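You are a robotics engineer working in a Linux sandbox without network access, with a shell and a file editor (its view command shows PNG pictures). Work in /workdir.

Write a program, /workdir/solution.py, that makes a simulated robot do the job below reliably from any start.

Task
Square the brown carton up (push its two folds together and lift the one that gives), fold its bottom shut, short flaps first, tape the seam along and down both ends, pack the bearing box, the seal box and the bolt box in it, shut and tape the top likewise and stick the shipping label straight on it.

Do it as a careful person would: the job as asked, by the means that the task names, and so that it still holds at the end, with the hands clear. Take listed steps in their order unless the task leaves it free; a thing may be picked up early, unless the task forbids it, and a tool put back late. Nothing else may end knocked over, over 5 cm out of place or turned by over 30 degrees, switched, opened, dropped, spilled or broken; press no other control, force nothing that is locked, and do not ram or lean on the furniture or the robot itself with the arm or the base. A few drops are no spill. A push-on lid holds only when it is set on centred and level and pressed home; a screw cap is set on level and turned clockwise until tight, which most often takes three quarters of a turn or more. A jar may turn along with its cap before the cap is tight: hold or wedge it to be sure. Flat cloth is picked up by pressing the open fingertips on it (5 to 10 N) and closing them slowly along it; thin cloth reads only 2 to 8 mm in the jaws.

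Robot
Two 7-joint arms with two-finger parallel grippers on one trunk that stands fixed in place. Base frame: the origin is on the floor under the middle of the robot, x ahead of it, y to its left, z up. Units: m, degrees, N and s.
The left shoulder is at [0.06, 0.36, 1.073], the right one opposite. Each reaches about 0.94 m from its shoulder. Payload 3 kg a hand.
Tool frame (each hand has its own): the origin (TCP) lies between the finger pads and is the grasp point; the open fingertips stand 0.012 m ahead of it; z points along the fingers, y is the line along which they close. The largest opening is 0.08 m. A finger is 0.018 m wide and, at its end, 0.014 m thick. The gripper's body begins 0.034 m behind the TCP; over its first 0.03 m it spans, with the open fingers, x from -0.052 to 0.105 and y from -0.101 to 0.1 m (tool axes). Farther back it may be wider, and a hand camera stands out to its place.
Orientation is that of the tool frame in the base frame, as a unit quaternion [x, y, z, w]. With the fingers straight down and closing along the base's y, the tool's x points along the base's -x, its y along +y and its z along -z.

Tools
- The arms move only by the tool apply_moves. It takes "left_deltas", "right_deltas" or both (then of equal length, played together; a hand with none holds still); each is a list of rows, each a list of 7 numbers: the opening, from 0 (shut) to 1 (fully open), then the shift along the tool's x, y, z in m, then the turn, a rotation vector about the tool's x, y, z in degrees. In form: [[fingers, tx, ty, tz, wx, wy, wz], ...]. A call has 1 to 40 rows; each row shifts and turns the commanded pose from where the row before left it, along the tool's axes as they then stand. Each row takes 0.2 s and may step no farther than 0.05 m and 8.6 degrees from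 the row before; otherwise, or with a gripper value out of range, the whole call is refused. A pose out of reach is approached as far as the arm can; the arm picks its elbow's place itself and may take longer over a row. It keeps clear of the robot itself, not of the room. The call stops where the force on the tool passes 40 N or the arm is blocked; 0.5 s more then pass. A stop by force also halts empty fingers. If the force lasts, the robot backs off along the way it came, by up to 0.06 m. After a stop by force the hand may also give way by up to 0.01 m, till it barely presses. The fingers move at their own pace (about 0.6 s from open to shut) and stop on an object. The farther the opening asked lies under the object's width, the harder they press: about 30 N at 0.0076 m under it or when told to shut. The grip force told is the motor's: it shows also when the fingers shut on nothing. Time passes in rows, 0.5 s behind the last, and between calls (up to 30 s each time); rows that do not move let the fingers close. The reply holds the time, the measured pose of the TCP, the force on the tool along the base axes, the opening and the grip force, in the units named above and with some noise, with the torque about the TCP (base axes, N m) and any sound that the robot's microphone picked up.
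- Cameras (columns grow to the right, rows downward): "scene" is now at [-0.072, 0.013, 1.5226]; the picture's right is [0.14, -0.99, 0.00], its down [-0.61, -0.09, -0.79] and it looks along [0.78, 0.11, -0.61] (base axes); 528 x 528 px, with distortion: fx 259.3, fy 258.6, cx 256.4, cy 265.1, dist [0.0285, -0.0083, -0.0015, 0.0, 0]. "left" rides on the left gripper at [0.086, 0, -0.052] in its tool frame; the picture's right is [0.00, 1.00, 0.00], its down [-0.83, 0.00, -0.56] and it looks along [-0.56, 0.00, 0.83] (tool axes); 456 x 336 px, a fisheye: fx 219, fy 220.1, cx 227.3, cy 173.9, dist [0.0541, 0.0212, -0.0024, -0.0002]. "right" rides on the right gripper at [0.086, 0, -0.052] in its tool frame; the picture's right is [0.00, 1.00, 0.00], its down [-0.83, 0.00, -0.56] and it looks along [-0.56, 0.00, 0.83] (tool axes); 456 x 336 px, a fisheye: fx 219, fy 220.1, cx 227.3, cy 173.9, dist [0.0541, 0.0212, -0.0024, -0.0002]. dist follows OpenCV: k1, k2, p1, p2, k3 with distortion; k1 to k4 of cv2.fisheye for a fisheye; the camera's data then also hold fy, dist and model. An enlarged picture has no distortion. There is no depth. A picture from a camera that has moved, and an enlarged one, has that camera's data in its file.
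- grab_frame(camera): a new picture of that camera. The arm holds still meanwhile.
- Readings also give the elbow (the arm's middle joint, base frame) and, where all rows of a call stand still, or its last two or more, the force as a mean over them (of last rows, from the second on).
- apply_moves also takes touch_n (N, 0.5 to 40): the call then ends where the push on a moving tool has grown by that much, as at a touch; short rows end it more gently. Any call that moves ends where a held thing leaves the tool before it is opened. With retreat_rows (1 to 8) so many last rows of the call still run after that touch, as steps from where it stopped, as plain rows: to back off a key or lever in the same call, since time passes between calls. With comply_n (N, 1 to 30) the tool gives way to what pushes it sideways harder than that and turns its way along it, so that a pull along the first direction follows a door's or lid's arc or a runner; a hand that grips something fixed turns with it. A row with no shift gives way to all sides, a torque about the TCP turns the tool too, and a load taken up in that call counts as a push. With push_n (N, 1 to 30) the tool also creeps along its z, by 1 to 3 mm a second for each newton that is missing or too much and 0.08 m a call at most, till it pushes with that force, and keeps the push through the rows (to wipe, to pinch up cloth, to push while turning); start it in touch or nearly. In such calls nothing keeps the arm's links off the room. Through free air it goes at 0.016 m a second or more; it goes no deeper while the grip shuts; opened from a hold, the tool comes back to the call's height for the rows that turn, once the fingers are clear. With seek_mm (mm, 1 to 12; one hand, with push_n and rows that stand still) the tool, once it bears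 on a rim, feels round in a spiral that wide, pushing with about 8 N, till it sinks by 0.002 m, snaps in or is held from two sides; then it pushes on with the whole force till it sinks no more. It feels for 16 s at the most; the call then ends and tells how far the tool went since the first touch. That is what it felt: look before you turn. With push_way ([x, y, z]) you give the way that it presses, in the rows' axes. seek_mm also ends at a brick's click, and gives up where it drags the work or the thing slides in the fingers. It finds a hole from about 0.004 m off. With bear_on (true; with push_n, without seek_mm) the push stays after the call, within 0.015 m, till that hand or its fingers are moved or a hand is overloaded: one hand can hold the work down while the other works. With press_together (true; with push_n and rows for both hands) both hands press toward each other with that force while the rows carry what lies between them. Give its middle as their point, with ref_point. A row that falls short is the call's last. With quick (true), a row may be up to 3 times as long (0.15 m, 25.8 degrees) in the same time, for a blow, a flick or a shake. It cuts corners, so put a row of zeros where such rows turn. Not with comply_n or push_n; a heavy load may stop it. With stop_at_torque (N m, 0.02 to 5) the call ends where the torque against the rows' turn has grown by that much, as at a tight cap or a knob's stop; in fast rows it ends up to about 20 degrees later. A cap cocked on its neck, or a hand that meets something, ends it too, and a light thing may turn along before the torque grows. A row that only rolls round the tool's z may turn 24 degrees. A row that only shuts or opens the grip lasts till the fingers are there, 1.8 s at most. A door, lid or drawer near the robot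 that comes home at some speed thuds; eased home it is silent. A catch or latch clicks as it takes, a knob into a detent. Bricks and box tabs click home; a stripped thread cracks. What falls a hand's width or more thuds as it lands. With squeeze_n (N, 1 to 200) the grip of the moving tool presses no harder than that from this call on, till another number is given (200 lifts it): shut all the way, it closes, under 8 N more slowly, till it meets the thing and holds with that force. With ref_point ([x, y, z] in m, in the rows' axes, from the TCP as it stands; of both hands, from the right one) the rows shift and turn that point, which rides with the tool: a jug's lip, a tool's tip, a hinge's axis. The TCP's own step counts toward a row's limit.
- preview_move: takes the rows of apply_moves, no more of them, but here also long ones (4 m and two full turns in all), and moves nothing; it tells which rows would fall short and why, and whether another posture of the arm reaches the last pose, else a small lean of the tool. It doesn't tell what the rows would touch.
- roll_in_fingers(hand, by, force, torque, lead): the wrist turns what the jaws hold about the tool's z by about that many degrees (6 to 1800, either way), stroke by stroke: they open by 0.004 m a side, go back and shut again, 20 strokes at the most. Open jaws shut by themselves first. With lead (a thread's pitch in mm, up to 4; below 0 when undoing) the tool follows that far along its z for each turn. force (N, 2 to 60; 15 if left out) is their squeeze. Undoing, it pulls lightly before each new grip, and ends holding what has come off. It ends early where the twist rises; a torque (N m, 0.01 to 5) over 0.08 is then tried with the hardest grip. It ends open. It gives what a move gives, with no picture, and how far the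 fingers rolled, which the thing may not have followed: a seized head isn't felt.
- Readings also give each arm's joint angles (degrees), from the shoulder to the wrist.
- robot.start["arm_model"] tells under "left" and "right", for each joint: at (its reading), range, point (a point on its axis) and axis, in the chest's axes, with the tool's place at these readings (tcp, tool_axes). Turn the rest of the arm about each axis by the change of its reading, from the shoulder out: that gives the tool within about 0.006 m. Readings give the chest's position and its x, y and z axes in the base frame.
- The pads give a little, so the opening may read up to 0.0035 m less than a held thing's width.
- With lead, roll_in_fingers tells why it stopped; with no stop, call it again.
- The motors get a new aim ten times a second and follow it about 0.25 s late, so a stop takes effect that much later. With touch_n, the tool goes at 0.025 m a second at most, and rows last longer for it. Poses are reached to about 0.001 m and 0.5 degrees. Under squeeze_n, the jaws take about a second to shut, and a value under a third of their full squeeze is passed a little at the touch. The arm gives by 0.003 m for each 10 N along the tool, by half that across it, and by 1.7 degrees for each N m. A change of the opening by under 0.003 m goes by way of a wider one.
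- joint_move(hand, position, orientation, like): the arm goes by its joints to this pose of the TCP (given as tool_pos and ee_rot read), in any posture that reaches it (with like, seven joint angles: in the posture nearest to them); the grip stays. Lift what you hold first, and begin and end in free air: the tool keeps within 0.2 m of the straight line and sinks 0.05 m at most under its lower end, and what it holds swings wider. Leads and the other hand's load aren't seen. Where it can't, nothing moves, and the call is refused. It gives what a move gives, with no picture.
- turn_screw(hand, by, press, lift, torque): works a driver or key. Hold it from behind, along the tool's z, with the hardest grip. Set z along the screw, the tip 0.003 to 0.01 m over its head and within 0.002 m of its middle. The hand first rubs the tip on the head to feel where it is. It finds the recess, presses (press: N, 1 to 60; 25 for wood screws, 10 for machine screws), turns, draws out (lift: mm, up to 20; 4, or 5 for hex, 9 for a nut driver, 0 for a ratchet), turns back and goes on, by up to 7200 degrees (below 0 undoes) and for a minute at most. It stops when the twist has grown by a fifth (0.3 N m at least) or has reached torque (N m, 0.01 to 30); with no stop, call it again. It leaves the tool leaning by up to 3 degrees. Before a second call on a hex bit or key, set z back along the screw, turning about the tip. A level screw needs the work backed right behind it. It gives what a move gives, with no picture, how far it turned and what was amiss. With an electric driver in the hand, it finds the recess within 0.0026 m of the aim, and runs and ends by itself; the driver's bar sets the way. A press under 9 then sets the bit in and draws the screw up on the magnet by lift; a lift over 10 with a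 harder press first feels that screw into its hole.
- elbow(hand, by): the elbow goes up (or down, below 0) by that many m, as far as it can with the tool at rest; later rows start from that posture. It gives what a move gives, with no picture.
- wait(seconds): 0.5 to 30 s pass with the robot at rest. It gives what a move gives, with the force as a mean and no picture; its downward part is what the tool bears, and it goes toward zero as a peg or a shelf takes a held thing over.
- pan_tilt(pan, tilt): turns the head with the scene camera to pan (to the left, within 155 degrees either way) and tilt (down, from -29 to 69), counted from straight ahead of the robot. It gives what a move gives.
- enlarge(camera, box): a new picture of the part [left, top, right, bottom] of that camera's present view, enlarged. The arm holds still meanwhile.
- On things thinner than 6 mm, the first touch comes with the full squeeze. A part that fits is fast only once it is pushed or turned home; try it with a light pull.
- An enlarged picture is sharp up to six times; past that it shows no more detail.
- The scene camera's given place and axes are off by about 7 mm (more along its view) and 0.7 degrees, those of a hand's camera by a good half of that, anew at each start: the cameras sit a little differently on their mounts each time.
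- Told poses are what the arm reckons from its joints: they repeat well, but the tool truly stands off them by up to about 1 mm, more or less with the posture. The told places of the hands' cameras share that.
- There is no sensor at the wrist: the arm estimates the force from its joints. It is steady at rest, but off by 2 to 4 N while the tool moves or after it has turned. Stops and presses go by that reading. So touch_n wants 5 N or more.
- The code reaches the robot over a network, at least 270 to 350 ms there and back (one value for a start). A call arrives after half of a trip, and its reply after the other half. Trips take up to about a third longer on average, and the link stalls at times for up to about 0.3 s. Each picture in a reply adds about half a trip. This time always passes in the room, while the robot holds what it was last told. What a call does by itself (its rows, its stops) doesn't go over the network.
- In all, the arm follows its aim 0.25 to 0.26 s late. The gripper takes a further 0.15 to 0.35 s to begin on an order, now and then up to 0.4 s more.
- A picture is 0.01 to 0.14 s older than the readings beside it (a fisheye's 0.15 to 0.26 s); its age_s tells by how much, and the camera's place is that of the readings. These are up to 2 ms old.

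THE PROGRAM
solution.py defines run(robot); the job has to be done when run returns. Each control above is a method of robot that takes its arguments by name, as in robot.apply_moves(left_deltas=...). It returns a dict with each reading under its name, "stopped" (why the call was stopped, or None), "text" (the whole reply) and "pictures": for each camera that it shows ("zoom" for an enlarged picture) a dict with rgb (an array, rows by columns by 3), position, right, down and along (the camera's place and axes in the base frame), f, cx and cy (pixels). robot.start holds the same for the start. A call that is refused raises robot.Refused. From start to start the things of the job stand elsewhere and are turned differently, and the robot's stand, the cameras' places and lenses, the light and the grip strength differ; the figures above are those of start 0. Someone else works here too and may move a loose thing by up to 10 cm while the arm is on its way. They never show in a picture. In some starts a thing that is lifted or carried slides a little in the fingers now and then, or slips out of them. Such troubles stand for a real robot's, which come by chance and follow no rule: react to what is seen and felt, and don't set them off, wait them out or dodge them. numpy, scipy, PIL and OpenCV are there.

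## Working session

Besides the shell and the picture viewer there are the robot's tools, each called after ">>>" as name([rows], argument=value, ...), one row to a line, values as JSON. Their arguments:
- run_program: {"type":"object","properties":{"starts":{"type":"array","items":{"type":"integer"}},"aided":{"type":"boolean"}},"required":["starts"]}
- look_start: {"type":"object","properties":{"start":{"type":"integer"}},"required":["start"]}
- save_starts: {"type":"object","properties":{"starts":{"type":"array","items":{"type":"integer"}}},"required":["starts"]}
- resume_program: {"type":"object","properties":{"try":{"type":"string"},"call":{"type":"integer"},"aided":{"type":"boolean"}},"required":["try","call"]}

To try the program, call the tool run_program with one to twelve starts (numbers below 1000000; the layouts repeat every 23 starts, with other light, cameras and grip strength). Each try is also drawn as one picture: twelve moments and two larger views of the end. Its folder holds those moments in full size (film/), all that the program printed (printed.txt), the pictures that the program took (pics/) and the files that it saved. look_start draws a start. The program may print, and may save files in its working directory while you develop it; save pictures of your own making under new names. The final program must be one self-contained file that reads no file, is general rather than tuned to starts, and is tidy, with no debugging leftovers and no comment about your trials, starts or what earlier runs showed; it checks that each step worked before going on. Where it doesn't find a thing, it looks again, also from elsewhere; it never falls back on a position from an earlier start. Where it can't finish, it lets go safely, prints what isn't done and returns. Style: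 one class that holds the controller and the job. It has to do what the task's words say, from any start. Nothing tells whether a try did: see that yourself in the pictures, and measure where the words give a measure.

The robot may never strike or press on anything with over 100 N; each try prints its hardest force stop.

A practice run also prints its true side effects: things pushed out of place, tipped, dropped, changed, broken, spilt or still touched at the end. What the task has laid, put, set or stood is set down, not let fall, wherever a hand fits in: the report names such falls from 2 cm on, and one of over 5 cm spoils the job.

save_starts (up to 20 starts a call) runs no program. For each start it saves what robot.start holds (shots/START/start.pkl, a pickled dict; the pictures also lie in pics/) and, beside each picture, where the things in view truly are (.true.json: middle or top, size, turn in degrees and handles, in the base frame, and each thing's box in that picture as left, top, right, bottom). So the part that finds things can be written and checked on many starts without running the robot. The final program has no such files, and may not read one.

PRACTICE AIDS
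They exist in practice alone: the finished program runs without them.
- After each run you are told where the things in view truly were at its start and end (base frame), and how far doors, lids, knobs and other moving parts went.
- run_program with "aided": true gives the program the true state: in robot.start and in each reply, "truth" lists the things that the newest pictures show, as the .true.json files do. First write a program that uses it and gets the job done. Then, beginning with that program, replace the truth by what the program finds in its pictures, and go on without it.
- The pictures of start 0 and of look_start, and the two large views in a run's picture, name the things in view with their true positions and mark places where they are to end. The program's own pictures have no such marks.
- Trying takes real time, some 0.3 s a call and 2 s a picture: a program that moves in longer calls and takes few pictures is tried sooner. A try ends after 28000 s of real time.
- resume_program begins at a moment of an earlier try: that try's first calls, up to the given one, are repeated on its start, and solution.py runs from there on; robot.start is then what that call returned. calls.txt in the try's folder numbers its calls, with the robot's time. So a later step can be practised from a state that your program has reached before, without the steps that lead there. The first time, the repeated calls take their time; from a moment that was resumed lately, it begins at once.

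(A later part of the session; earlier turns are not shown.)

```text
truly, at the end (base frame, m): brown carton middle [0.624, -0.131, 0.792], turned 150.0 degrees; shipping label middle [0.676, -0.033, 0.845], turned -121.0 degrees; brown carton left top flap middle [0.719, -0.099, 0.839], turned to 89.7 degrees (shut 90.0, open 0.0); brown carton front top flap middle [0.644, -0.098, 0.843], turned to 90.0 degrees (shut 90.0, open 0.0); brown carton right top flap middle [0.602, -0.027, 0.839], turned to 89.7 degrees (shut 90.0, open 0.0); brown carton back top flap middle [0.677, -0.028, 0.843], turned to 90.0 degrees (shut 90.0, open 0.0); brown carton left wall middle [0.753, -0.116, 0.792], turned to 87.4 degrees (shut 90.0, open 0.0); brown carton right wall middle [0.568, -0.009, 0.792], turned to 87.4 degrees (shut 90.0, open 0.0); brown carton back wall middle [0.696, 0.005, 0.792], turned to 92.6 degrees (shut 90.0, open 0.0); blue tape gun middle [0.725, -0.366, 0.769], turned 19.0 degrees
truly, parts that move: brown carton back bottom flap turns from 90 (shut) to 0 (open) degrees: 0 at the start, 0 to 90.3 on the way, 90 at the end; brown carton right bottom flap turns from 90 (shut) to 0 (open) degrees: -0 at the start, -0 to 107.6 on the way, 89.7 at the end; brown carton front bottom flap turns from 90 (shut) to 0 (open) degrees: 0 at the start, 0 to 90.4 on the way, 90 at the end; brown carton left bottom flap turns from 90 (shut) to 0 (open) degrees: 0 at the start, 0 to 109.9 on the way, 89.7 at the end; brown carton back wall turns from 90 (shut) to 0 (open) degrees: 178 at the start, 45 to 178 on the way, 92.6 at the end; brown carton left wall turns from 90 (shut) to 0 (open) degrees: 2 at the start, 2 to 135 on the way, 87.4 at the end; brown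 carton back top flap turns from 90 (shut) to 0 (open) degrees: 0 at the start, -77.9 to 90.3 on the way, 90 at the end; brown carton left top flap turns from 90 (shut) to 0 (open) degrees: 0 at the start, -74.6 to 108 on the way, 89.7 at the end
Setback in taking the tape gun: the tape gun has slid in the fingers
Setback in taking the tape gun: the tape gun has slid in the fingers
Setback in taking the tape gun: the tape gun has slid in the fingers
Setback in taking the tape gun: the tape gun has slid in the fingers
Setback in taking the tape gun: the tape gun has slid in the fingers
Setback in taking the tape gun: the tape gun has slid in the fingers
Setback in packing the seal box: the seal box is not in the hand
Setback in packing the bolt box: stopped in row 10 (left hand): the held thing left the tool; the commanded pose is now the measured one
Setback in taking the tape gun: the tape gun has slid in the fingers
Setback in taking the tape gun: the tape gun has slid in the fingers
Setback in taking the tape gun: the tape gun has slid in the fingers

start 33: the program ran to its end; ended at 1286 s after 589 calls; force stops 0; side effects: none; picture: runs/067_start33/film.png
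truly, at the start (base frame, m): brown carton middle [0.73, 0.06, 0.742], turned -90.0 degrees; bearing box middle [0.65, 0.34, 0.752], turned -93.0 degrees; brown carton inside top [0.685, 0.06, 0.818], turned -90.0 degrees; seal box middle [0.66, 0.24, 0.75], turned -86.0 degrees; bolt box middle [0.91, 0.175, 0.757], turned -93.0 degrees; shipping label middle [0.815, 0.335, 0.815], turned -90.0 degrees; brown carton back bottom flap middle [0.641, -0.09, 0.751], turned to 0.0 degrees (shut 90.0, open 0.0); brown carton front bottom flap middle [0.641, 0.06, 0.742], turned to 0.0 degrees (shut 90.0, open 0.0); brown carton left bottom flap middle [0.645, 0.09, 0.748], turned to 0.0 degrees (shut 90.0, open 0.0); brown carton back wall middle [0.73, -0.09, 0.751], turned to 178.0 degrees (shut 90.0, open 0.0); label feeder middle [0.841, 0.335, 0.777], turned -90.0 degrees; brown carton left wall middle [0.73, 0.09, 0.748], turned to 2.0 degrees (shut 90.0, open 0.0)
truly, at the end (base frame, m): brown carton middle [0.624, -0.13, 0.793], turned 150.0 degrees; shipping label middle [0.676, -0.032, 0.845], turned -120.0 degrees; brown carton left top flap middle [0.719, -0.098, 0.839], turned to 89.7 degrees (shut 90.0, open 0.0); brown carton right top flap middle [0.602, -0.026, 0.839], turned to 89.7 degrees (shut 90.0, open 0.0); brown carton front top flap middle [0.644, -0.097, 0.843], turned to 90.0 degrees (shut 90.0, open 0.0); brown carton back top flap middle [0.677, -0.027, 0.843], turned to 90.0 degrees (shut 90.0, open 0.0); brown carton left wall middle [0.753, -0.116, 0.792], turned to 87.4 degrees (shut 90.0, open 0.0); brown carton right wall middle [0.568, -0.008, 0.792], turned to 87.4 degrees (shut 90.0, open 0.0); brown carton back wall middle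 [0.697, 0.005, 0.792], turned to 92.6 degrees (shut 90.0, open 0.0); blue tape gun middle [0.737, -0.366, 0.769], turned 15.0 degrees
truly, parts that move: brown carton back bottom flap turns from 90 (shut) to 0 (open) degrees: 0 at the start, 0 to 90.3 on the way, 89.9 at the end; brown carton front bottom flap turns from 90 (shut) to 0 (open) degrees: 0 at the start, 0 to 90.4 on the way, 89.9 at the end; brown carton left bottom flap turns from 90 (shut) to 0 (open) degrees: 0 at the start, 0 to 108.3 on the way, 89.7 at the end; brown carton back wall turns from 90 (shut) to 0 (open) degrees: 178 at the start, 45 to 178 on the way, 92.6 at the end; brown carton left wall turns from 90 (shut) to 0 (open) degrees: 2 at the start, 2 to 135 on the way, 87.4 at the end; brown carton back top flap turns from 90 (shut) to 0 (open) degrees: 0 at the start, -77.2 to 90.3 on the way, 90 at the end; brown carton right bottom flap turns from 90 (shut) to 0 (open) degrees: -0 at the start, -0 to 107.8 on the way, 89.7 at the end; brown carton left top flap turns from 90 (shut) to 0 (open) degrees: 0 at the start, -74.8 to 105.8 on the way, 89.7 at the end
Setback in taking the tape gun: the tape gun has slid in the fingers

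start 34: the program ran to its end; ended at 1184 s after 532 calls; force stops 0; side effects: none; picture: runs/067_start34/film.png
truly, at the start (base frame, m): bearing box middle [0.65, 0.34, 0.752], turned -93.0 degrees; brown carton inside top [0.685, 0.06, 0.818], turned -90.0 degrees; seal box middle [0.66, 0.24, 0.75], turned -86.0 degrees; bolt box middle [0.91, 0.175, 0.757], turned -93.0 degrees; shipping label middle [0.815, 0.335, 0.815], turned -90.0 degrees; brown carton back bottom flap middle [0.641, -0.09, 0.751], turned to 0.0 degrees (shut 90.0, open 0.0); brown carton back wall middle [0.73, -0.09, 0.751], turned to 178.0 degrees (shut 90.0, open 0.0); brown carton back top flap middle [0.819, -0.09, 0.751], turned to 0.0 degrees (shut 90.0, open 0.0); blue tape gun middle [0.754, -0.356, 0.769], turned 10.0 degrees; brown carton front bottom flap middle [0.641, 0.06, 0.742], turned to 0.0 degrees (shut 90.0, open 0.0); brown carton left bottom flap middle [0.645, 0.09, 0.748], turned to 0.0 degrees (shut 90.0, open 0.0); brown carton left wall middle [0.73, 0.09, 0.748], turned to 2.0 degrees (shut 90.0, open 0.0); brown carton front top flap middle [0.819, 0.06, 0.742], turned to 0.0 degrees (shut 90.0, open 0.0); brown carton left top flap middle [0.815, 0.09, 0.748], turned to 0.0 degrees (shut 90.0, open 0.0)
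truly, at the end (base frame, m): brown carton middle [0.625, -0.131, 0.793], turned 150.0 degrees; shipping label middle [0.677, -0.031, 0.845], turned -120.0 degrees; brown carton left top flap middle [0.72, -0.099, 0.839], turned to 89.7 degrees (shut 90.0, open 0.0); brown carton front top flap middle [0.645, -0.098, 0.843], turned to 90.0 degrees (shut 90.0, open 0.0); brown carton right top flap middle [0.603, -0.027, 0.839], turned to 89.7 degrees (shut 90.0, open 0.0); brown carton back top flap middle [0.678, -0.029, 0.843], turned to 90.0 degrees (shut 90.0, open 0.0); brown carton left wall middle [0.754, -0.117, 0.792], turned to 87.5 degrees (shut 90.0, open 0.0); brown carton right wall middle [0.569, -0.009, 0.792], turned to 87.5 degrees (shut 90.0, open 0.0); brown carton back wall middle [0.697, 0.004, 0.792], turned to 92.5 degrees (shut 90.0, open 0.0); blue tape gun middle [0.753, -0.354, 0.769], turned 12.0 degrees
truly, parts that move: brown carton back bottom flap turns from 90 (shut) to 0 (open) degrees: 0 at the start, -0.1 to 90.3 on the way, 89.9 at the end; brown carton back wall turns from 90 (shut) to 0 (open) degrees: 178 at the start, 45 to 178 on the way, 92.5 at the end; brown carton back top flap turns from 90 (shut) to 0 (open) degrees: 0 at the start, -77.7 to 90.3 on the way, 90 at the end; brown carton front bottom flap turns from 90 (shut) to 0 (open) degrees: 0 at the start, 0 to 90.4 on the way, 89.9 at the end; brown carton left bottom flap turns from 90 (shut) to 0 (open) degrees: 0 at the start, 0 to 108.8 on the way, 89.7 at the end; brown carton left wall turns from 90 (shut) to 0 (open) degrees: 2 at the start, 2 to 135 on the way, 87.5 at the end; brown carton front top flap turns from 90 (shut) to 0 (open) degrees: 0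 at the start, -77.8 to 90.3 on the way, 90 at the end; brown carton left top flap turns from 90 (shut) to 0 (open) degrees: 0 at the start, -74.7 to 106.7 on the way, 89.7 at the end

start 46: the program ran to its end; ended at 1310 s after 571 calls; force stops 0; side effects: none; picture: runs/067_start46/film.png
truly, at the start (base frame, m): bearing box middle [0.608, 0.341, 0.752], turned -78.0 degrees; brown carton inside top [0.63, 0.071, 0.818], turned -89.0 degrees; seal box middle [0.603, 0.251, 0.75], turned -85.0 degrees; bolt box middle [0.924, 0.163, 0.757], turned -101.0 degrees; shipping label middle [0.768, 0.316, 0.815], turned -56.0 degrees; brown carton back bottom flap middle [0.589, -0.08, 0.751], turned to 0.0 degrees (shut 90.0, open 0.0); brown carton back wall middle [0.678, -0.078, 0.751], turned to 178.0 degrees (shut 90.0, open 0.0); brown carton front bottom flap middle [0.585, 0.07, 0.742], turned to 0.0 degrees (shut 90.0, open 0.0); brown carton left bottom flap middle [0.589, 0.1, 0.748], turned to 0.0 degrees (shut 90.0, open 0.0); brown carton left wall middle [0.673, 0.102, 0.748], turned to 2.0 degrees (shut 90.0, open 0.0); brown carton back top flap middle [0.766, -0.076, 0.751], turned to 0.0 degrees (shut 90.0, open 0.0)
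truly, at the end (base frame, m): brown carton middle [0.623, -0.129, 0.792], turned 150.0 degrees; shipping label middle [0.675, -0.031, 0.845], turned -120.0 degrees; brown carton left top flap middle [0.718, -0.097, 0.839], turned to 89.7 degrees (shut 90.0, open 0.0); brown carton right top flap middle [0.601, -0.025, 0.839], turned to 89.7 degrees (shut 90.0, open 0.0); brown carton front top flap middle [0.642, -0.096, 0.843], turned to 90.0 degrees (shut 90.0, open 0.0); brown carton back top flap middle [0.676, -0.026, 0.843], turned to 90.0 degrees (shut 90.0, open 0.0); brown carton right wall middle [0.567, -0.007, 0.792], turned to 87.6 degrees (shut 90.0, open 0.0); brown carton left wall middle [0.751, -0.115, 0.792], turned to 87.6 degrees (shut 90.0, open 0.0); brown carton back wall middle [0.695, 0.007, 0.792], turned to 92.4 degrees (shut 90.0, open 0.0); blue tape gun middle [0.82, -0.364, 0.769], turned -8.0 degrees
truly, parts that move: brown carton back bottom flap turns from 90 (shut) to 0 (open) degrees: 0 at the start, 0 to 90.3 on the way, 89.9 at the end; brown carton back wall turns from 90 (shut) to 0 (open) degrees: 178 at the start, 45 to 178 on the way, 92.4 at the end; brown carton front bottom flap turns from 90 (shut) to 0 (open) degrees: 0 at the start, 0 to 90.4 on the way, 89.9 at the end; brown carton left bottom flap turns from 90 (shut) to 0 (open) degrees: 0 at the start, 0 to 110.5 on the way, 89.7 at the end; brown carton left wall turns from 90 (shut) to 0 (open) degrees: 2 at the start, 2 to 135 on the way, 87.6 at the end; brown carton back top flap turns from 90 (shut) to 0 (open) degrees: 0 at the start, -77.7 to 90.3 on the way, 90 at the end; brown carton left top flap turns from 90 (shut) to 0 (open) degrees: 0 at the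 start, -75.3 to 107 on the way, 89.7 at the end; brown carton front top flap turns from 90 (shut) to 0 (open) degrees: 0 at the start, -78.2 to 90.4 on the way, 90 at the end
Setback in shutting and taping the bottom: stopped in row 31 (right hand): the held thing left the tool; the commanded pose is now the measured one
Setback in taking the tape gun: the tape gun does not sit in the hand

start 47: the program ran to its end; ended at 1213 s after 533 calls; force stops 0; side effects: none; picture: runs/067_start47/film.png
truly, at the start (base frame, m): brown carton middle [0.667, 0.077, 0.742], turned -89.0 degrees; bearing box middle [0.609, 0.339, 0.752], turned -65.0 degrees; brown carton inside top [0.622, 0.076, 0.818], turned -89.0 degrees; seal box middle [0.66, 0.25, 0.75], turned -120.0 degrees; bolt box middle [0.894, 0.223, 0.757], turned -91.0 degrees; shipping label middle [0.788, 0.394, 0.815], turned -128.0 degrees; brown carton back bottom flap middle [0.581, -0.075, 0.751], turned to 0.0 degrees (shut 90.0, open 0.0); brown carton back wall middle [0.67, -0.073, 0.751], turned to 178.0 degrees (shut 90.0, open 0.0); brown carton front bottom flap middle [0.578, 0.075, 0.742], turned to 0.0 degrees (shut 90.0, open 0.0); brown carton left bottom flap middle [0.582, 0.105, 0.748], turned to 0.0 degrees (shut 90.0, open 0.0); brown carton back top flap middle [0.758, -0.072, 0.751], turned to 0.0 degrees (shut 90.0, open 0.0); brown carton left wall middle [0.666, 0.107, 0.748], turned to 2.0 degrees (shut 90.0, open 0.0); label feeder middle [0.808, 0.378, 0.777], turned -128.0 degrees; brown carton front top flap middle [0.756, 0.078, 0.742], turned to 0.0 degrees (shut 90.0, open 0.0); brown carton left top flap middle [0.751, 0.108, 0.748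], turned to 0.0 degrees (shut 90.0, open 0.0); blue tape gun middle [0.802, -0.325, 0.769], turned 36.0 degrees
truly, at the end (base frame, m): brown carton middle [0.624, -0.131, 0.792], turned 149.0 degrees; shipping label middle [0.675, -0.032, 0.845], turned -120.0 degrees; brown carton left top flap middle [0.718, -0.099, 0.839], turned to 89.7 degrees (shut 90.0, open 0.0); brown carton front top flap middle [0.643, -0.098, 0.843], turned to 90.0 degrees (shut 90.0, open 0.0); brown carton right top flap middle [0.602, -0.027, 0.839], turned to 89.7 degrees (shut 90.0, open 0.0); brown carton back top flap middle [0.677, -0.028, 0.843], turned to 90.0 degrees (shut 90.0, open 0.0); brown carton left wall middle [0.752, -0.117, 0.792], turned to 87.5 degrees (shut 90.0, open 0.0); brown carton right wall middle [0.568, -0.009, 0.792], turned to 87.5 degrees (shut 90.0, open 0.0); brown carton back wall middle [0.697, 0.005, 0.792], turned to 92.5 degrees (shut 90.0, open 0.0); blue tape gun middle [0.799, -0.322, 0.769], turned 37.0 degrees
truly, parts that move: brown carton back bottom flap turns from 90 (shut) to 0 (open) degrees: 0 at the start, -0.1 to 90.3 on the way, 90 at the end; brown carton back wall turns from 90 (shut) to 0 (open) degrees: 178 at the start, 45 to 178 on the way, 92.5 at the end; brown carton front bottom flap turns from 90 (shut) to 0 (open) degrees: 0 at the start, 0 to 90.4 on the way, 89.9 at the end; brown carton left bottom flap turns from 90 (shut) to 0 (open) degrees: 0 at the start, 0 to 108.7 on the way, 89.7 at the end; brown carton back top flap turns from 90 (shut) to 0 (open) degrees: 0 at the start, -77.2 to 90.3 on the way, 90 at the end; brown carton left wall turns from 90 (shut) to 0 (open) degrees: 2 at the start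, 2 to 135 on the way, 87.5 at the end; brown carton front top flap turns from 90 (shut) to 0 (open) degrees: 0 at the start, -78.6 to 90.3 on the way, 90 at the end; brown carton left top flap turns from 90 (shut) to 0 (open) degrees: 0 at the start, -74.8 to 106.7 on the way, 89.7 at the end

start 48: the program ran to its end; ended at 1223 s after 545 calls; force stops 0; side effects: none; picture: runs/067_start48/film.png
truly, at the start (base frame, m): brown carton middle [0.742, 0.026, 0.742], turned -102.0 degrees; bearing box middle [0.654, 0.356, 0.752], turned -101.0 degrees; brown carton inside top [0.698, 0.035, 0.818], turned -102.0 degrees; seal box middle [0.601, 0.225, 0.75], turned -121.0 degrees; bolt box middle [0.922, 0.173, 0.757], turned -86.0 degrees; shipping label middle [0.788, 0.367, 0.815], turned -62.0 degrees; brown carton back wall middle [0.712, -0.121, 0.751], turned to 178.0 degrees (shut 90.0, open 0.0); brown carton back bottom flap middle [0.625, -0.103, 0.751], turned to 0.0 degrees (shut 90.0, open 0.0); brown carton right bottom flap middle [0.623, -0.133, 0.744], turned to -0.0 degrees (shut 90.0, open 0.0); brown carton back top flap middle [0.799, -0.139, 0.751], turned to 0.0 degrees (shut 90.0, open 0.0); brown carton front bottom flap middle [0.655, 0.044, 0.742], turned to 0.0 degrees (shut 90.0, open 0.0); brown carton left wall middle [0.748, 0.056, 0.748], turned to 2.0 degrees (shut 90.0, open 0.0); brown carton left bottom flap middle [0.665, 0.073, 0.748], turned to 0.0 degrees (shut 90.0, open 0.0); brown carton front top flap middle [0.829, 0.008, 0.742], turned to 0.0 degrees (shut 90.0, open 0.0); brown carton left top flap middle [0.831, 0.038, 0.748], turned to 0.0 degrees (shut 90.0, open 0.0); label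 feeder middle [0.811, 0.38, 0.777], turned -62.0 degrees
truly, at the end (base frame, m): brown carton middle [0.621, -0.131, 0.793], turned 150.0 degrees; shipping label middle [0.674, -0.032, 0.845], turned -120.0 degrees; brown carton left top flap middle [0.716, -0.098, 0.839], turned to 89.7 degrees (shut 90.0, open 0.0); brown carton right top flap middle [0.598, -0.027, 0.839], turned to 89.7 degrees (shut 90.0, open 0.0); brown carton front top flap middle [0.64, -0.097, 0.843], turned to 90.0 degrees (shut 90.0, open 0.0); brown carton back top flap middle [0.673, -0.027, 0.843], turned to 90.0 degrees (shut 90.0, open 0.0); brown carton left wall middle [0.749, -0.116, 0.792], turned to 87.5 degrees (shut 90.0, open 0.0); brown carton right wall middle [0.564, -0.009, 0.792], turned to 87.5 degrees (shut 90.0, open 0.0); brown carton back wall middle [0.692, 0.006, 0.792], turned to 92.5 degrees (shut 90.0, open 0.0); blue tape gun middle [0.837, -0.39, 0.769], turned 5.0 degrees
truly, parts that move: brown carton back wall turns from 90 (shut) to 0 (open) degrees: 178 at the start, 45 to 178 on the way, 92.5 at the end; brown carton back bottom flap turns from 90 (shut) to 0 (open) degrees: 0 at the start, 0 to 90.3 on the way, 89.9 at the end; brown carton right bottom flap turns from 90 (shut) to 0 (open) degrees: -0 at the start, -0 to 109.2 on the way, 89.7 at the end; brown carton back top flap turns from 90 (shut) to 0 (open) degrees: 0 at the start, -78.5 to 90.3 on the way, 90 at the end; brown carton front bottom flap turns from 90 (shut) to 0 (open) degrees: 0 at the start, -0.1 to 90.4 on the way, 89.9 at the end; brown carton left wall turns from 90 (shut) to 0 (open) degrees: 2 at the start, 2 to 135 on the way, 87.5 at the end; brown carton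 left bottom flap turns from 90 (shut) to 0 (open) degrees: 0 at the start, 0 to 108.8 on the way, 89.7 at the end; brown carton front top flap turns from 90 (shut) to 0 (open) degrees: 0 at the start, -78.8 to 90.4 on the way, 90 at the end
Setback in packing the seal box: the seal box has moved

start 49: the program ran to its end; ended at 1236 s after 547 calls; force stops 0; side effects: none; picture: runs/067_start49/film.png
truly, at the start (base frame, m): bearing box middle [0.669, 0.358, 0.752], turned -86.0 degrees; brown carton inside top [0.631, 0.051, 0.818], turned -98.0 degrees; seal box middle [0.623, 0.212, 0.75], turned -89.0 degrees; bolt box middle [0.901, 0.151, 0.757], turned -84.0 degrees; shipping label middle [0.76, 0.254, 0.815], turned -98.0 degrees; brown carton back wall middle [0.656, -0.103, 0.751], turned to 178.0 degrees (shut 90.0, open 0.0); brown carton back bottom flap middle [0.568, -0.092, 0.751], turned to 0.0 degrees (shut 90.0, open 0.0); brown carton back top flap middle [0.744, -0.115, 0.751], turned to 0.0 degrees (shut 90.0, open 0.0); blue tape gun middle [0.781, -0.34, 0.769], turned 10.0 degrees; brown carton front bottom flap middle [0.587, 0.057, 0.742], turned to 0.0 degrees (shut 90.0, open 0.0); brown carton front top flap middle [0.764, 0.033, 0.742], turned to 0.0 degrees (shut 90.0, open 0.0); brown carton left wall middle [0.679, 0.075, 0.748], turned to 2.0 degrees (shut 90.0, open 0.0); brown carton left bottom flap middle [0.595, 0.086, 0.748], turned to 0.0 degrees (shut 90.0, open 0.0); brown carton left top flap middle [0.764, 0.064, 0.748], turned to 0.0 degrees (shut 90.0, open 0.0)
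truly, at the end (base frame, m): brown carton middle [0.622, -0.13, 0.793], turned 150.0 degrees; shipping label middle [0.674, -0.031, 0.845], turned -120.0 degrees; brown carton left top flap middle [0.716, -0.098, 0.839], turned to 89.7 degrees (shut 90.0, open 0.0); brown carton right top flap middle [0.599, -0.026, 0.839], turned to 89.7 degrees (shut 90.0, open 0.0); brown carton front top flap middle [0.641, -0.097, 0.843], turned to 90.0 degrees (shut 90.0, open 0.0); brown carton back top flap middle [0.675, -0.027, 0.843], turned to 90.0 degrees (shut 90.0, open 0.0); brown carton left wall middle [0.75, -0.116, 0.792], turned to 87.6 degrees (shut 90.0, open 0.0); brown carton right wall middle [0.565, -0.008, 0.792], turned to 87.6 degrees (shut 90.0, open 0.0); brown carton back wall middle [0.694, 0.006, 0.792], turned to 92.4 degrees (shut 90.0, open 0.0); blue tape gun middle [0.782, -0.338, 0.769], turned 11.0 degrees; label feeder middle [0.786, 0.25, 0.777], turned -98.0 degrees
truly, parts that move: brown carton back wall turns from 90 (shut) to 0 (open) degrees: 178 at the start, 45 to 178 on the way, 92.4 at the end; brown carton back bottom flap turns from 90 (shut) to 0 (open) degrees: 0 at the start, 0 to 90.3 on the way, 89.9 at the end; brown carton back top flap turns from 90 (shut) to 0 (open) degrees: 0 at the start, -78 to 90.3 on the way, 90 at the end; brown carton front bottom flap turns from 90 (shut) to 0 (open) degrees: 0 at the start, 0 to 90.4 on the way, 89.9 at the end; brown carton front top flap turns from 90 (shut) to 0 (open) degrees: 0 at the start, -78.8 to 90.4 on the way, 90 at the end; brown carton left wall turns from 90 (shut) to 0 (open) degrees: 2 at the start, 2 to 135 on the way, 87.6 at the end; brown carton left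 bottom flap turns from 90 (shut) to 0 (open) degrees: 0 at the start, 0 to 110 on the way, 89.7 at the end; brown carton left top flap turns from 90 (shut) to 0 (open) degrees: 0 at the start, -74.8 to 107.3 on the way, 89.7 at the end
Setback in packing the bearing box: the bearing box has moved

start 50: the program ran to its end; ended at 1199 s after 527 calls; force stops 0; side effects: none; picture: runs/067_start50/film.png
truly, at the start (base frame, m): brown carton middle [0.643, 0.066, 0.742], turned -90.0 degrees; bearing box middle [0.713, 0.386, 0.752], turned -73.0 degrees; brown carton inside top [0.599, 0.065, 0.818], turned -90.0 degrees; seal box middle [0.637, 0.227, 0.75], turned -79.0 degrees; bolt box middle [0.897, 0.248, 0.757], turned -80.0 degrees; shipping label middle [0.749, 0.268, 0.815], turned -100.0 degrees; brown carton back wall middle [0.644, -0.084, 0.751], turned to 178.0 degrees (shut 90.0, open 0.0); brown carton back bottom flap middle [0.555, -0.085, 0.751], turned to 0.0 degrees (shut 90.0, open 0.0); brown carton back top flap middle [0.733, -0.084, 0.751], turned to 0.0 degrees (shut 90.0, open 0.0); brown carton front bottom flap middle [0.555, 0.065, 0.742], turned to 0.0 degrees (shut 90.0, open 0.0); brown carton left wall middle [0.643, 0.096, 0.748], turned to 2.0 degrees (shut 90.0, open 0.0); blue tape gun middle [0.752, -0.343, 0.769], turned 3.0 degrees; brown carton front top flap middle [0.732, 0.066, 0.742], turned to 0.0 degrees (shut 90.0, open 0.0); brown carton left bottom flap middle [0.558, 0.095, 0.748], turned to 0.0 degrees (shut 90.0, open 0.0); brown carton left top flap middle [0.728, 0.096, 0.748], turned to 0.0 degrees (shut 90.0, open 0.0); label feeder middle [0.775, 0.263, 0.777], turned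 -100.0 degrees
truly, at the end (base frame, m): brown carton middle [0.624, -0.129, 0.792], turned 149.0 degrees; shipping label middle [0.676, -0.031, 0.845], turned -121.0 degrees; brown carton left top flap middle [0.719, -0.098, 0.839], turned to 89.7 degrees (shut 90.0, open 0.0); brown carton right top flap middle [0.602, -0.025, 0.839], turned to 89.7 degrees (shut 90.0, open 0.0); brown carton front top flap middle [0.643, -0.096, 0.843], turned to 90.0 degrees (shut 90.0, open 0.0); brown carton back top flap middle [0.677, -0.027, 0.843], turned to 90.0 degrees (shut 90.0, open 0.0); brown carton right wall middle [0.568, -0.007, 0.792], turned to 87.5 degrees (shut 90.0, open 0.0); brown carton left wall middle [0.752, -0.116, 0.792], turned to 87.5 degrees (shut 90.0, open 0.0); brown carton back wall middle [0.697, 0.006, 0.792], turned to 92.5 degrees (shut 90.0, open 0.0); blue tape gun middle [0.754, -0.343, 0.769], turned 4.0 degrees; label feeder middle [0.775, 0.263, 0.777], turned -100.0 degrees; leaflet middle [1.047, -0.111, 0.873], turned -88.0 degrees
truly, parts that move: brown carton back wall turns from 90 (shut) to 0 (open) degrees: 178 at the start, 45 to 178 on the way, 92.5 at the end; brown carton back bottom flap turns from 90 (shut) to 0 (open) degrees: 0 at the start, -0.1 to 90.3 on the way, 90 at the end; brown carton back top flap turns from 90 (shut) to 0 (open) degrees: 0 at the start, -78.4 to 90.3 on the way, 90 at the end; brown carton front bottom flap turns from 90 (shut) to 0 (open) degrees: 0 at the start, -0.4 to 90.4 on the way, 90 at the end; brown carton left wall turns from 90 (shut) to 0 (open) degrees: 2 at the start, 2 to 135 on the way, 87.5 at the end; brown carton front top flap turns from 90 (shut) to 0 (open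) degrees: 0 at the start, -78.5 to 90.4 on the way, 90 at the end; brown carton left bottom flap turns from 90 (shut) to 0 (open) degrees: 0 at the start, 0 to 111.1 on the way, 89.7 at the end; brown carton left top flap turns from 90 (shut) to 0 (open) degrees: 0 at the start, -75.1 to 106.6 on the way, 89.7 at the end

start 52: the program ran to its end; ended at 828 s after 395 calls; force stops 5, the hardest at 58 N; side effects: none; picture: runs/067_start52/film.png
truly, at the start (base frame, m): brown carton middle [0.667, 0.03, 0.742], turned -77.0 degrees; bearing box middle [0.671, 0.323, 0.752], turned -65.0 degrees; brown carton inside top [0.624, 0.019, 0.818], turned -77.0 degrees; seal box middle [0.788, 0.245, 0.75], turned -123.0 degrees; bolt box middle [0.917, 0.19, 0.757], turned -104.0 degrees; shipping label middle [0.787, 0.388, 0.815], turned -85.0 degrees; brown carton back bottom flap middle [0.615, -0.137, 0.751], turned to 0.0 degrees (shut 90.0, open 0.0); brown carton back wall middle [0.702, -0.116, 0.751], turned to 178.0 degrees (shut 90.0, open 0.0); brown carton back top flap middle [0.788, -0.096, 0.751], turned to 0.0 degrees (shut 90.0, open 0.0); brown carton front bottom flap middle [0.581, 0.009, 0.742], turned to 0.0 degrees (shut 90.0, open 0.0); brown carton left bottom flap middle [0.578, 0.039, 0.748], turned to 0.0 degrees (shut 90.0, open 0.0); brown carton left wall middle [0.66, 0.059, 0.748], turned to 2.0 degrees (shut 90.0, open 0.0); blue tape gun middle [0.801, -0.372, 0.769], turned 24.0 degrees; brown carton front top flap middle [0.754, 0.05, 0.742], turned to 0.0 degrees (shut 90.0, open 0.0); brown carton left top flap middle [0.743, 0.079, 0.748], turned to 0.0 degrees (shut 90.0, open 0.0); label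 feeder middle [0.813, 0.39, 0.777], turned -85.0 degrees
truly, at the end (base frame, m): brown carton middle [0.65, -0.131, 0.792], turned -180.0 degrees; bearing box middle [0.704, 0.381, 0.752], turned -63.0 degrees; brown carton inside top [0.649, -0.054, 0.748], turned -180.0 degrees; seal box middle [0.788, 0.245, 0.75], turned -123.0 degrees; bolt box middle [0.917, 0.19, 0.757], turned -104.0 degrees; shipping label middle [0.787, 0.388, 0.815], turned -85.0 degrees; brown carton front top flap middle [0.65, -0.154, 0.873], turned to -38.3 degrees (shut 90.0, open 0.0); brown carton back top flap middle [0.643, 0.046, 0.873], turned to -38.3 degrees (shut 90.0, open 0.0); brown carton right top flap middle [0.517, -0.056, 0.87], turned to -36.1 degrees (shut 90.0, open 0.0); brown carton left top flap middle [0.776, -0.052, 0.87], turned to -36.7 degrees (shut 90.0, open 0.0); brown carton back wall middle [0.643, 0.023, 0.792], turned to 92.5 degrees (shut 90.0, open 0.0); brown carton right wall middle [0.539, -0.054, 0.792], turned to 87.5 degrees (shut 90.0, open 0.0); brown carton left wall middle [0.753, -0.053, 0.792], turned to 87.5 degrees (shut 90.0, open 0.0); blue tape gun middle [0.801, -0.372, 0.769], turned 25.0 degrees; brown carton back bottom flap middle [0.643, -0.015, 0.742], turned to 90.0 degrees (shut 90.0, open 0.0); brown carton front bottom flap middle [0.649, -0.093, 0.742], turned to 90.0 degrees (shut 90.0, open 0.0)
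truly, parts that move: brown carton back bottom flap turns from 90 (shut) to 0 (open) degrees: 0 at the start, -0.1 to 90.3 on the way, 90 at the end; brown carton back wall turns from 90 (shut) to 0 (open) degrees: 178 at the start, 45 to 178 on the way, 92.5 at the end; brown carton back top flap turns from 90 (shut) to 0 (open) degrees: 0 at the start, -77.9 to 1.1 on the way, -38.3 at the end; brown carton front bottom flap turns from 90 (shut) to 0 (open) degrees: 0 at the start, -0.1 to 90.4 on the way, 90 at the end; brown carton left bottom flap turns from 90 (shut) to 0 (open) degrees: 0 at the start, 0 to 107.9 on the way, 89.7 at the end; brown carton left wall turns from 90 (shut) to 0 (open) degrees: 2 at the start, 2 to 135 on the way, 87.5 at the end; brown carton front top flap turns from 90 (shut) to 0 (open) degrees: 0 at the start, -77.8 to 3 on the way, -38.3 at the end; brown carton left top flap turns from 90 (shut) to 0 (open) degrees: 0 at the start, -75.4 to 0.2 on the way, -36.7 at the end
Setback in packing the bearing box: the bearing box has moved
Setback in packing the bearing box: the bearing box has moved
Setback in packing the bearing box: stopped in row 5 (left hand): the force on the tool passed its limit at 53 N (the readings are from after the stop); the commanded pose is now the measured one
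Setback in packing the bearing box: stopped in row 5 (left hand): the force on the tool passed its limit at 50 N (the readings are from after the stop); the commanded pose is now the measured one
Setback in packing the bearing box: stopped in row 5 (left hand): the force on the tool passed its limit at 58 N (the readings are from after the stop); the commanded pose is now the measured one
Setback in packing the bearing box: stopped in row 5 (left hand): the force on the tool passed its limit at 54 N (the readings are from after the stop); the commanded pose is now the measured one
Setback in packing the bearing box: stopped in row 5 (left hand): the force on the tool passed its limit at 53 N (the readings are from after the stop); the commanded pose is now the measured one
```

```bash
cd /workdir; ls runs | tail -15; wc src/*.py; for s in 28 30 31 32 33 34 46 47 48 49 50 52; do echo "--- $s"; grep -E 'TAPE!|LABEL|SEE!|CONF!|FAILED' runs/067_start$s/log.txt | cut -c1-200 | head -12; done
```

```text
065_start3
066_start0
066_start4
067_start28
067_start30
067_start31
067_start32
067_start33
067_start34
067_start46
067_start47
067_start48
067_start49
067_start50
067_start52
   260   1622  11283 src/a_head.py
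    68    459   3862 src/b_arm.py
   360   2349  18558 src/c_vision.py
   177    985   9075 src/d_ctrl.py
   204   1165  10609 src/e_see.py
   223   1333  12394 src/f_carton.py
   196   1253  11108 src/g_tape.py
   135    868   7744 src/h_pack.py
    69    427   4127 src/i_label.py
    35    155   1792 src/j_job.py
     4      3     45 src/k_run.py
   130   1290   9833 src/z_dev.py
  1861  11909 100430 total
--- 28
    SEE! 14 carton [662 -66  60  92  91  91  90  93] a0.66 err [-1. -0. -0.  2.  1.  1.  0.  3.] cpu 1.8
    TAPE! True [0.34 0.36 0.37]
    CONF! 34 bearing box [-0. -0.] a0.60
    CONF! 48 bolt box [-2. -1.] a0.53
    TAPE! True [0.31 0.34 0.34]
    LABEL False (array([  0.6778,  -0.0337, -30.335 ,   0.8471]), 0.0) [0.917, 0.313, 0.815] -101.0 0 (array([ 0.727 , -0.0625,  0.8471]), np.float64(-30.334973467241674))
    LABEL True (array([  0.6765,  -0.0337, -29.8692,   0.844 ]), np.float64(1.0)) [0.677, -0.033, 0.845] -120.0 0 (array([ 0.727 , -0.0621,  0.8471]), np.float64(-30.496953135503993))
--- 30
    SEE! 14 carton [659 -64  60  92  91  92  90  91] a0.67 err [-2.  1. -0.  2.  1.  2.  0.  2.] cpu 1.8
    TAPE! True [0.35 0.38 0.39]
    CONF! 48 bolt box [-3. -1.] a0.58
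    TAPE! True [0.27 0.34 0.37]
    LABEL False (array([  0.6769,  -0.0331, -30.4669,   0.8471]), 0.0) [0.751, 0.272, 0.815] -81.0 0 (array([ 0.7261, -0.0621,  0.8471]), np.float64(-30.466945103060915))
    LABEL True (array([  0.6745,  -0.0312, -30.2973,   0.8449]), np.float64(1.0)) [0.676, -0.031, 0.845] -120.0 0 (array([ 0.7254, -0.0608,  0.8471]), np.float64(-30.621300699630403))
--- 31
    SEE! 14 carton [661 -67  59  92  91  94  90  94] a0.66 err [-0. -1. -0.  2.  1.  4.  0.  4.] cpu 1.6
    TAPE! True [0.37 0.38 0.39]
    SEE! 33 bolt box [905 177  88] a0.88 err [-5.  2.  1.] cpu 0.1
    SEE! 39 bolt box [905 177  87] a0.88 err [-5.  2.  0.] cpu 0.2
    SEE! 44 bolt box [905 177  87] a0.86 err [-5.  2.  0.] cpu 0.1
    TAPE! True [0.33 0.34 0.35]
    LABEL False (array([  0.6761,  -0.0345, -30.3982,   0.8471]), 0.0) [0.815, 0.335, 0.815] -90.0 0 (array([ 0.7252, -0.0633,  0.8471]), np.float64(-30.398218380699937))
    CONF! 67 label [ 6. -3.] a0.66
    LABEL True (array([  0.6727,  -0.0324, -30.6581,   0.8446]), np.float64(1.0)) [0.673, -0.031, 0.845] -121.0 0 (array([ 0.7241, -0.0614,  0.8471]), np.float64(-30.5857088952838))
--- 32
    TAPE! True [0.32 0.33 0.34]
    TAPE! True [0.29 0.31 0.32]
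    LABEL False (array([  0.6772,  -0.0328, -30.3659,   0.8471]), 0.0) [0.815, 0.335, 0.815] -90.0 0 (array([ 0.7264, -0.0616,  0.8471]), np.float64(-30.36589572806681))
    LABEL True (array([  0.6754,  -0.0338, -30.595 ,   0.8453]), np.float64(1.0)) [0.676, -0.033, 0.845] -121.0 0 (array([ 0.7263, -0.0611,  0.8471]), np.float64(-30.443614086324068))
--- 33
    SEE! 14 carton [659 -66  60  92  91  90  90  92] a0.66 err [-1.  1.  0.  2.  1.  0.  0.  2.] cpu 1.7
    TAPE! True [0.37 0.4  0.42]
    CONF! 48 bolt box [-5. -1.] a0.60
    CONF! 51 bolt box [-3. -1.] a0.55
    TAPE! True [0.35 0.36 0.38]
    LABEL False (array([  0.6776,  -0.0323, -30.1292,   0.8471]), 0.0) [0.815, 0.335, 0.815] -90.0 0 (array([ 0.7269, -0.0609,  0.8471]), np.float64(-30.129208036561913))
    CONF! 76 label [ 1. -1.] a0.51
    LABEL True (array([  0.6759,  -0.0325, -29.7004,   0.8448]), np.float64(1.0)) [0.676, -0.032, 0.845] -120.0 0 (array([ 0.7268, -0.0605,  0.8471]), np.float64(-30.046615003174445))
--- 34
    SEE! 14 carton [659 -66  59  92  92  91  90  92] a0.66 err [-2.  1. -1.  2.  2.  1.  0.  3.] cpu 1.7
    TAPE! True [0.33 0.34 0.36]
    CONF! 48 bolt box [-3. -3.] a0.47
    TAPE! True [0.32 0.35 0.37]
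    LABEL False (array([  0.6765,  -0.0335, -30.4882,   0.8471]), 0.0) [0.815, 0.335, 0.815] -90.0 0 (array([ 0.7256, -0.0624,  0.8471]), np.float64(-30.488194331275913))
    LABEL True (array([  0.6747,  -0.0303, -29.9117,   0.8445]), np.float64(1.0)) [0.677, -0.031, 0.845] -120.0 0 (array([ 0.7259, -0.0617,  0.8471]), np.float64(-30.726204105670675))
--- 46
    TAPE! True [0.34 0.35 0.36]
    CONF! 50 bolt box [-2.  3.] a0.52
    TAPE! True [0.27 0.3  0.32]
    LABEL False (array([  0.6777,  -0.0324, -30.8915,   0.8471]), 0.0) [0.768, 0.316, 0.815] -56.0 0 (array([ 0.7266, -0.0616,  0.8471]), np.float64(-30.89147223617109))
    LABEL True (array([  0.6745,  -0.0312, -30.4974,   0.8448]), np.float64(1.0)) [0.675, -0.031, 0.845] -120.0 0 (array([ 0.7254, -0.0593,  0.8471]), np.float64(-30.798249324623278))
--- 47
    TAPE! True [0.33 0.37 0.38]
    SEE! 33 bolt box [889 223  89] a0.95 err [-5. -0. -0.] cpu 0.2
    SEE! 39 bolt box [889 223  89] a0.95 err [-5. -0. -0.] cpu 0.1
    SEE! 44 bolt box [889 223  89] a0.93 err [-5. -0. -0.] cpu 0.2
    CONF! 45 bolt box [-2. -2.] a0.54
    SEE! 47 bolt box [857 223  88] a0.88 err [-6. -0. -1.] cpu 0.1
    CONF! 48 bolt box [-1. -2.] a0.53
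    SEE! 50 bolt box [847 223  90] a0.93 err [-5. -0. -1.] cpu 0.1
    TAPE! True [0.32 0.34 0.36]
    LABEL False (array([  0.6768,  -0.0342, -30.8193,   0.8471]), 0.0) [0.788, 0.394, 0.815] -128.0 0 (array([ 0.7257, -0.0634,  0.8471]), np.float64(-30.81931390153305))
    LABEL True (array([  0.6743,  -0.0338, -30.5216,   0.8439]), np.float64(1.0)) [0.675, -0.032, 0.845] -120.0 0 (array([ 0.7256, -0.0631,  0.8471]), np.float64(-30.804801442071422))
--- 48
    SEE! 14 carton [661 -65  60  92  90  92  90  92] a0.67 err [-0. -0. -0.  2. -0.  2.  0.  3.] cpu 1.8
    CONF! 40 seal box [0. 0.] a0.00
    TAPE! True [0.38 0.38 0.39]
    LABEL False (array([  0.6759,  -0.034 , -30.0426,   0.8471]), 0.0) [0.788, 0.367, 0.815] -62.0 0 (array([ 0.7253, -0.0625,  0.8471]), np.float64(-30.042553913747142))
    LABEL True (array([  0.6742,  -0.0329, -29.6259,   0.845 ]), np.float64(1.0)) [0.674, -0.032, 0.845] -120.0 0 (array([ 0.7239, -0.0613,  0.8471]), np.float64(-29.973284822691703))
--- 49
    SEE! 14 carton [661 -64  59  91  89  94  90  94] a0.65 err [-1.  0. -0.  1. -1.  4.  0.  4.] cpu 1.6
    TAPE! True [0.32 0.34 0.35]
    CONF! 34 bearing box [0. 0.] a0.00
    CONF! 55 carton [-8. -0.] a0.46
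    TAPE! True [0.3  0.32 0.33]
    LABEL False (array([  0.6751,  -0.0335, -30.3736,   0.8471]), 0.0) [0.76, 0.254, 0.815] -98.0 0 (array([ 0.7243, -0.0624,  0.8471]), np.float64(-30.37361030488175))
    LABEL True (array([  0.6732,  -0.0313, -30.0491,   0.845 ]), np.float64(1.0)) [0.674, -0.031, 0.845] -120.0 0 (array([ 0.7237, -0.0608,  0.8471]), np.float64(-30.30741277825242))
--- 50
    SEE! 14 carton [661 -65  59  92  90  94  90  94] a0.64 err [-0. -1. -1.  2. -0.  4.  0.  4.] cpu 1.7
    TAPE! True [0.32 0.34 0.35]
    TAPE! True [0.35 0.37 0.38]
    LABEL False (array([  0.6796,  -0.033 , -30.6767,   0.8471]), 0.0) [0.749, 0.268, 0.815] -100.0 0 (array([ 0.7286, -0.0621,  0.8471]), np.float64(-30.67669842034421))
    LABEL True (array([  0.6768,  -0.0316, -30.6173,   0.8441]), np.float64(1.0)) [0.676, -0.031, 0.845] -121.0 0 (array([ 0.7277, -0.0606,  0.8471]), np.float64(-30.614286057641173))
--- 52
    TAPE! True [0.35 0.36 0.37]
    CONF! 34 bearing box [0. 0.] a0.00
    CONF! 40 bearing box [-5.  1.] a0.25
FAILED RuntimeError('packing the bearing box has not worked')
```

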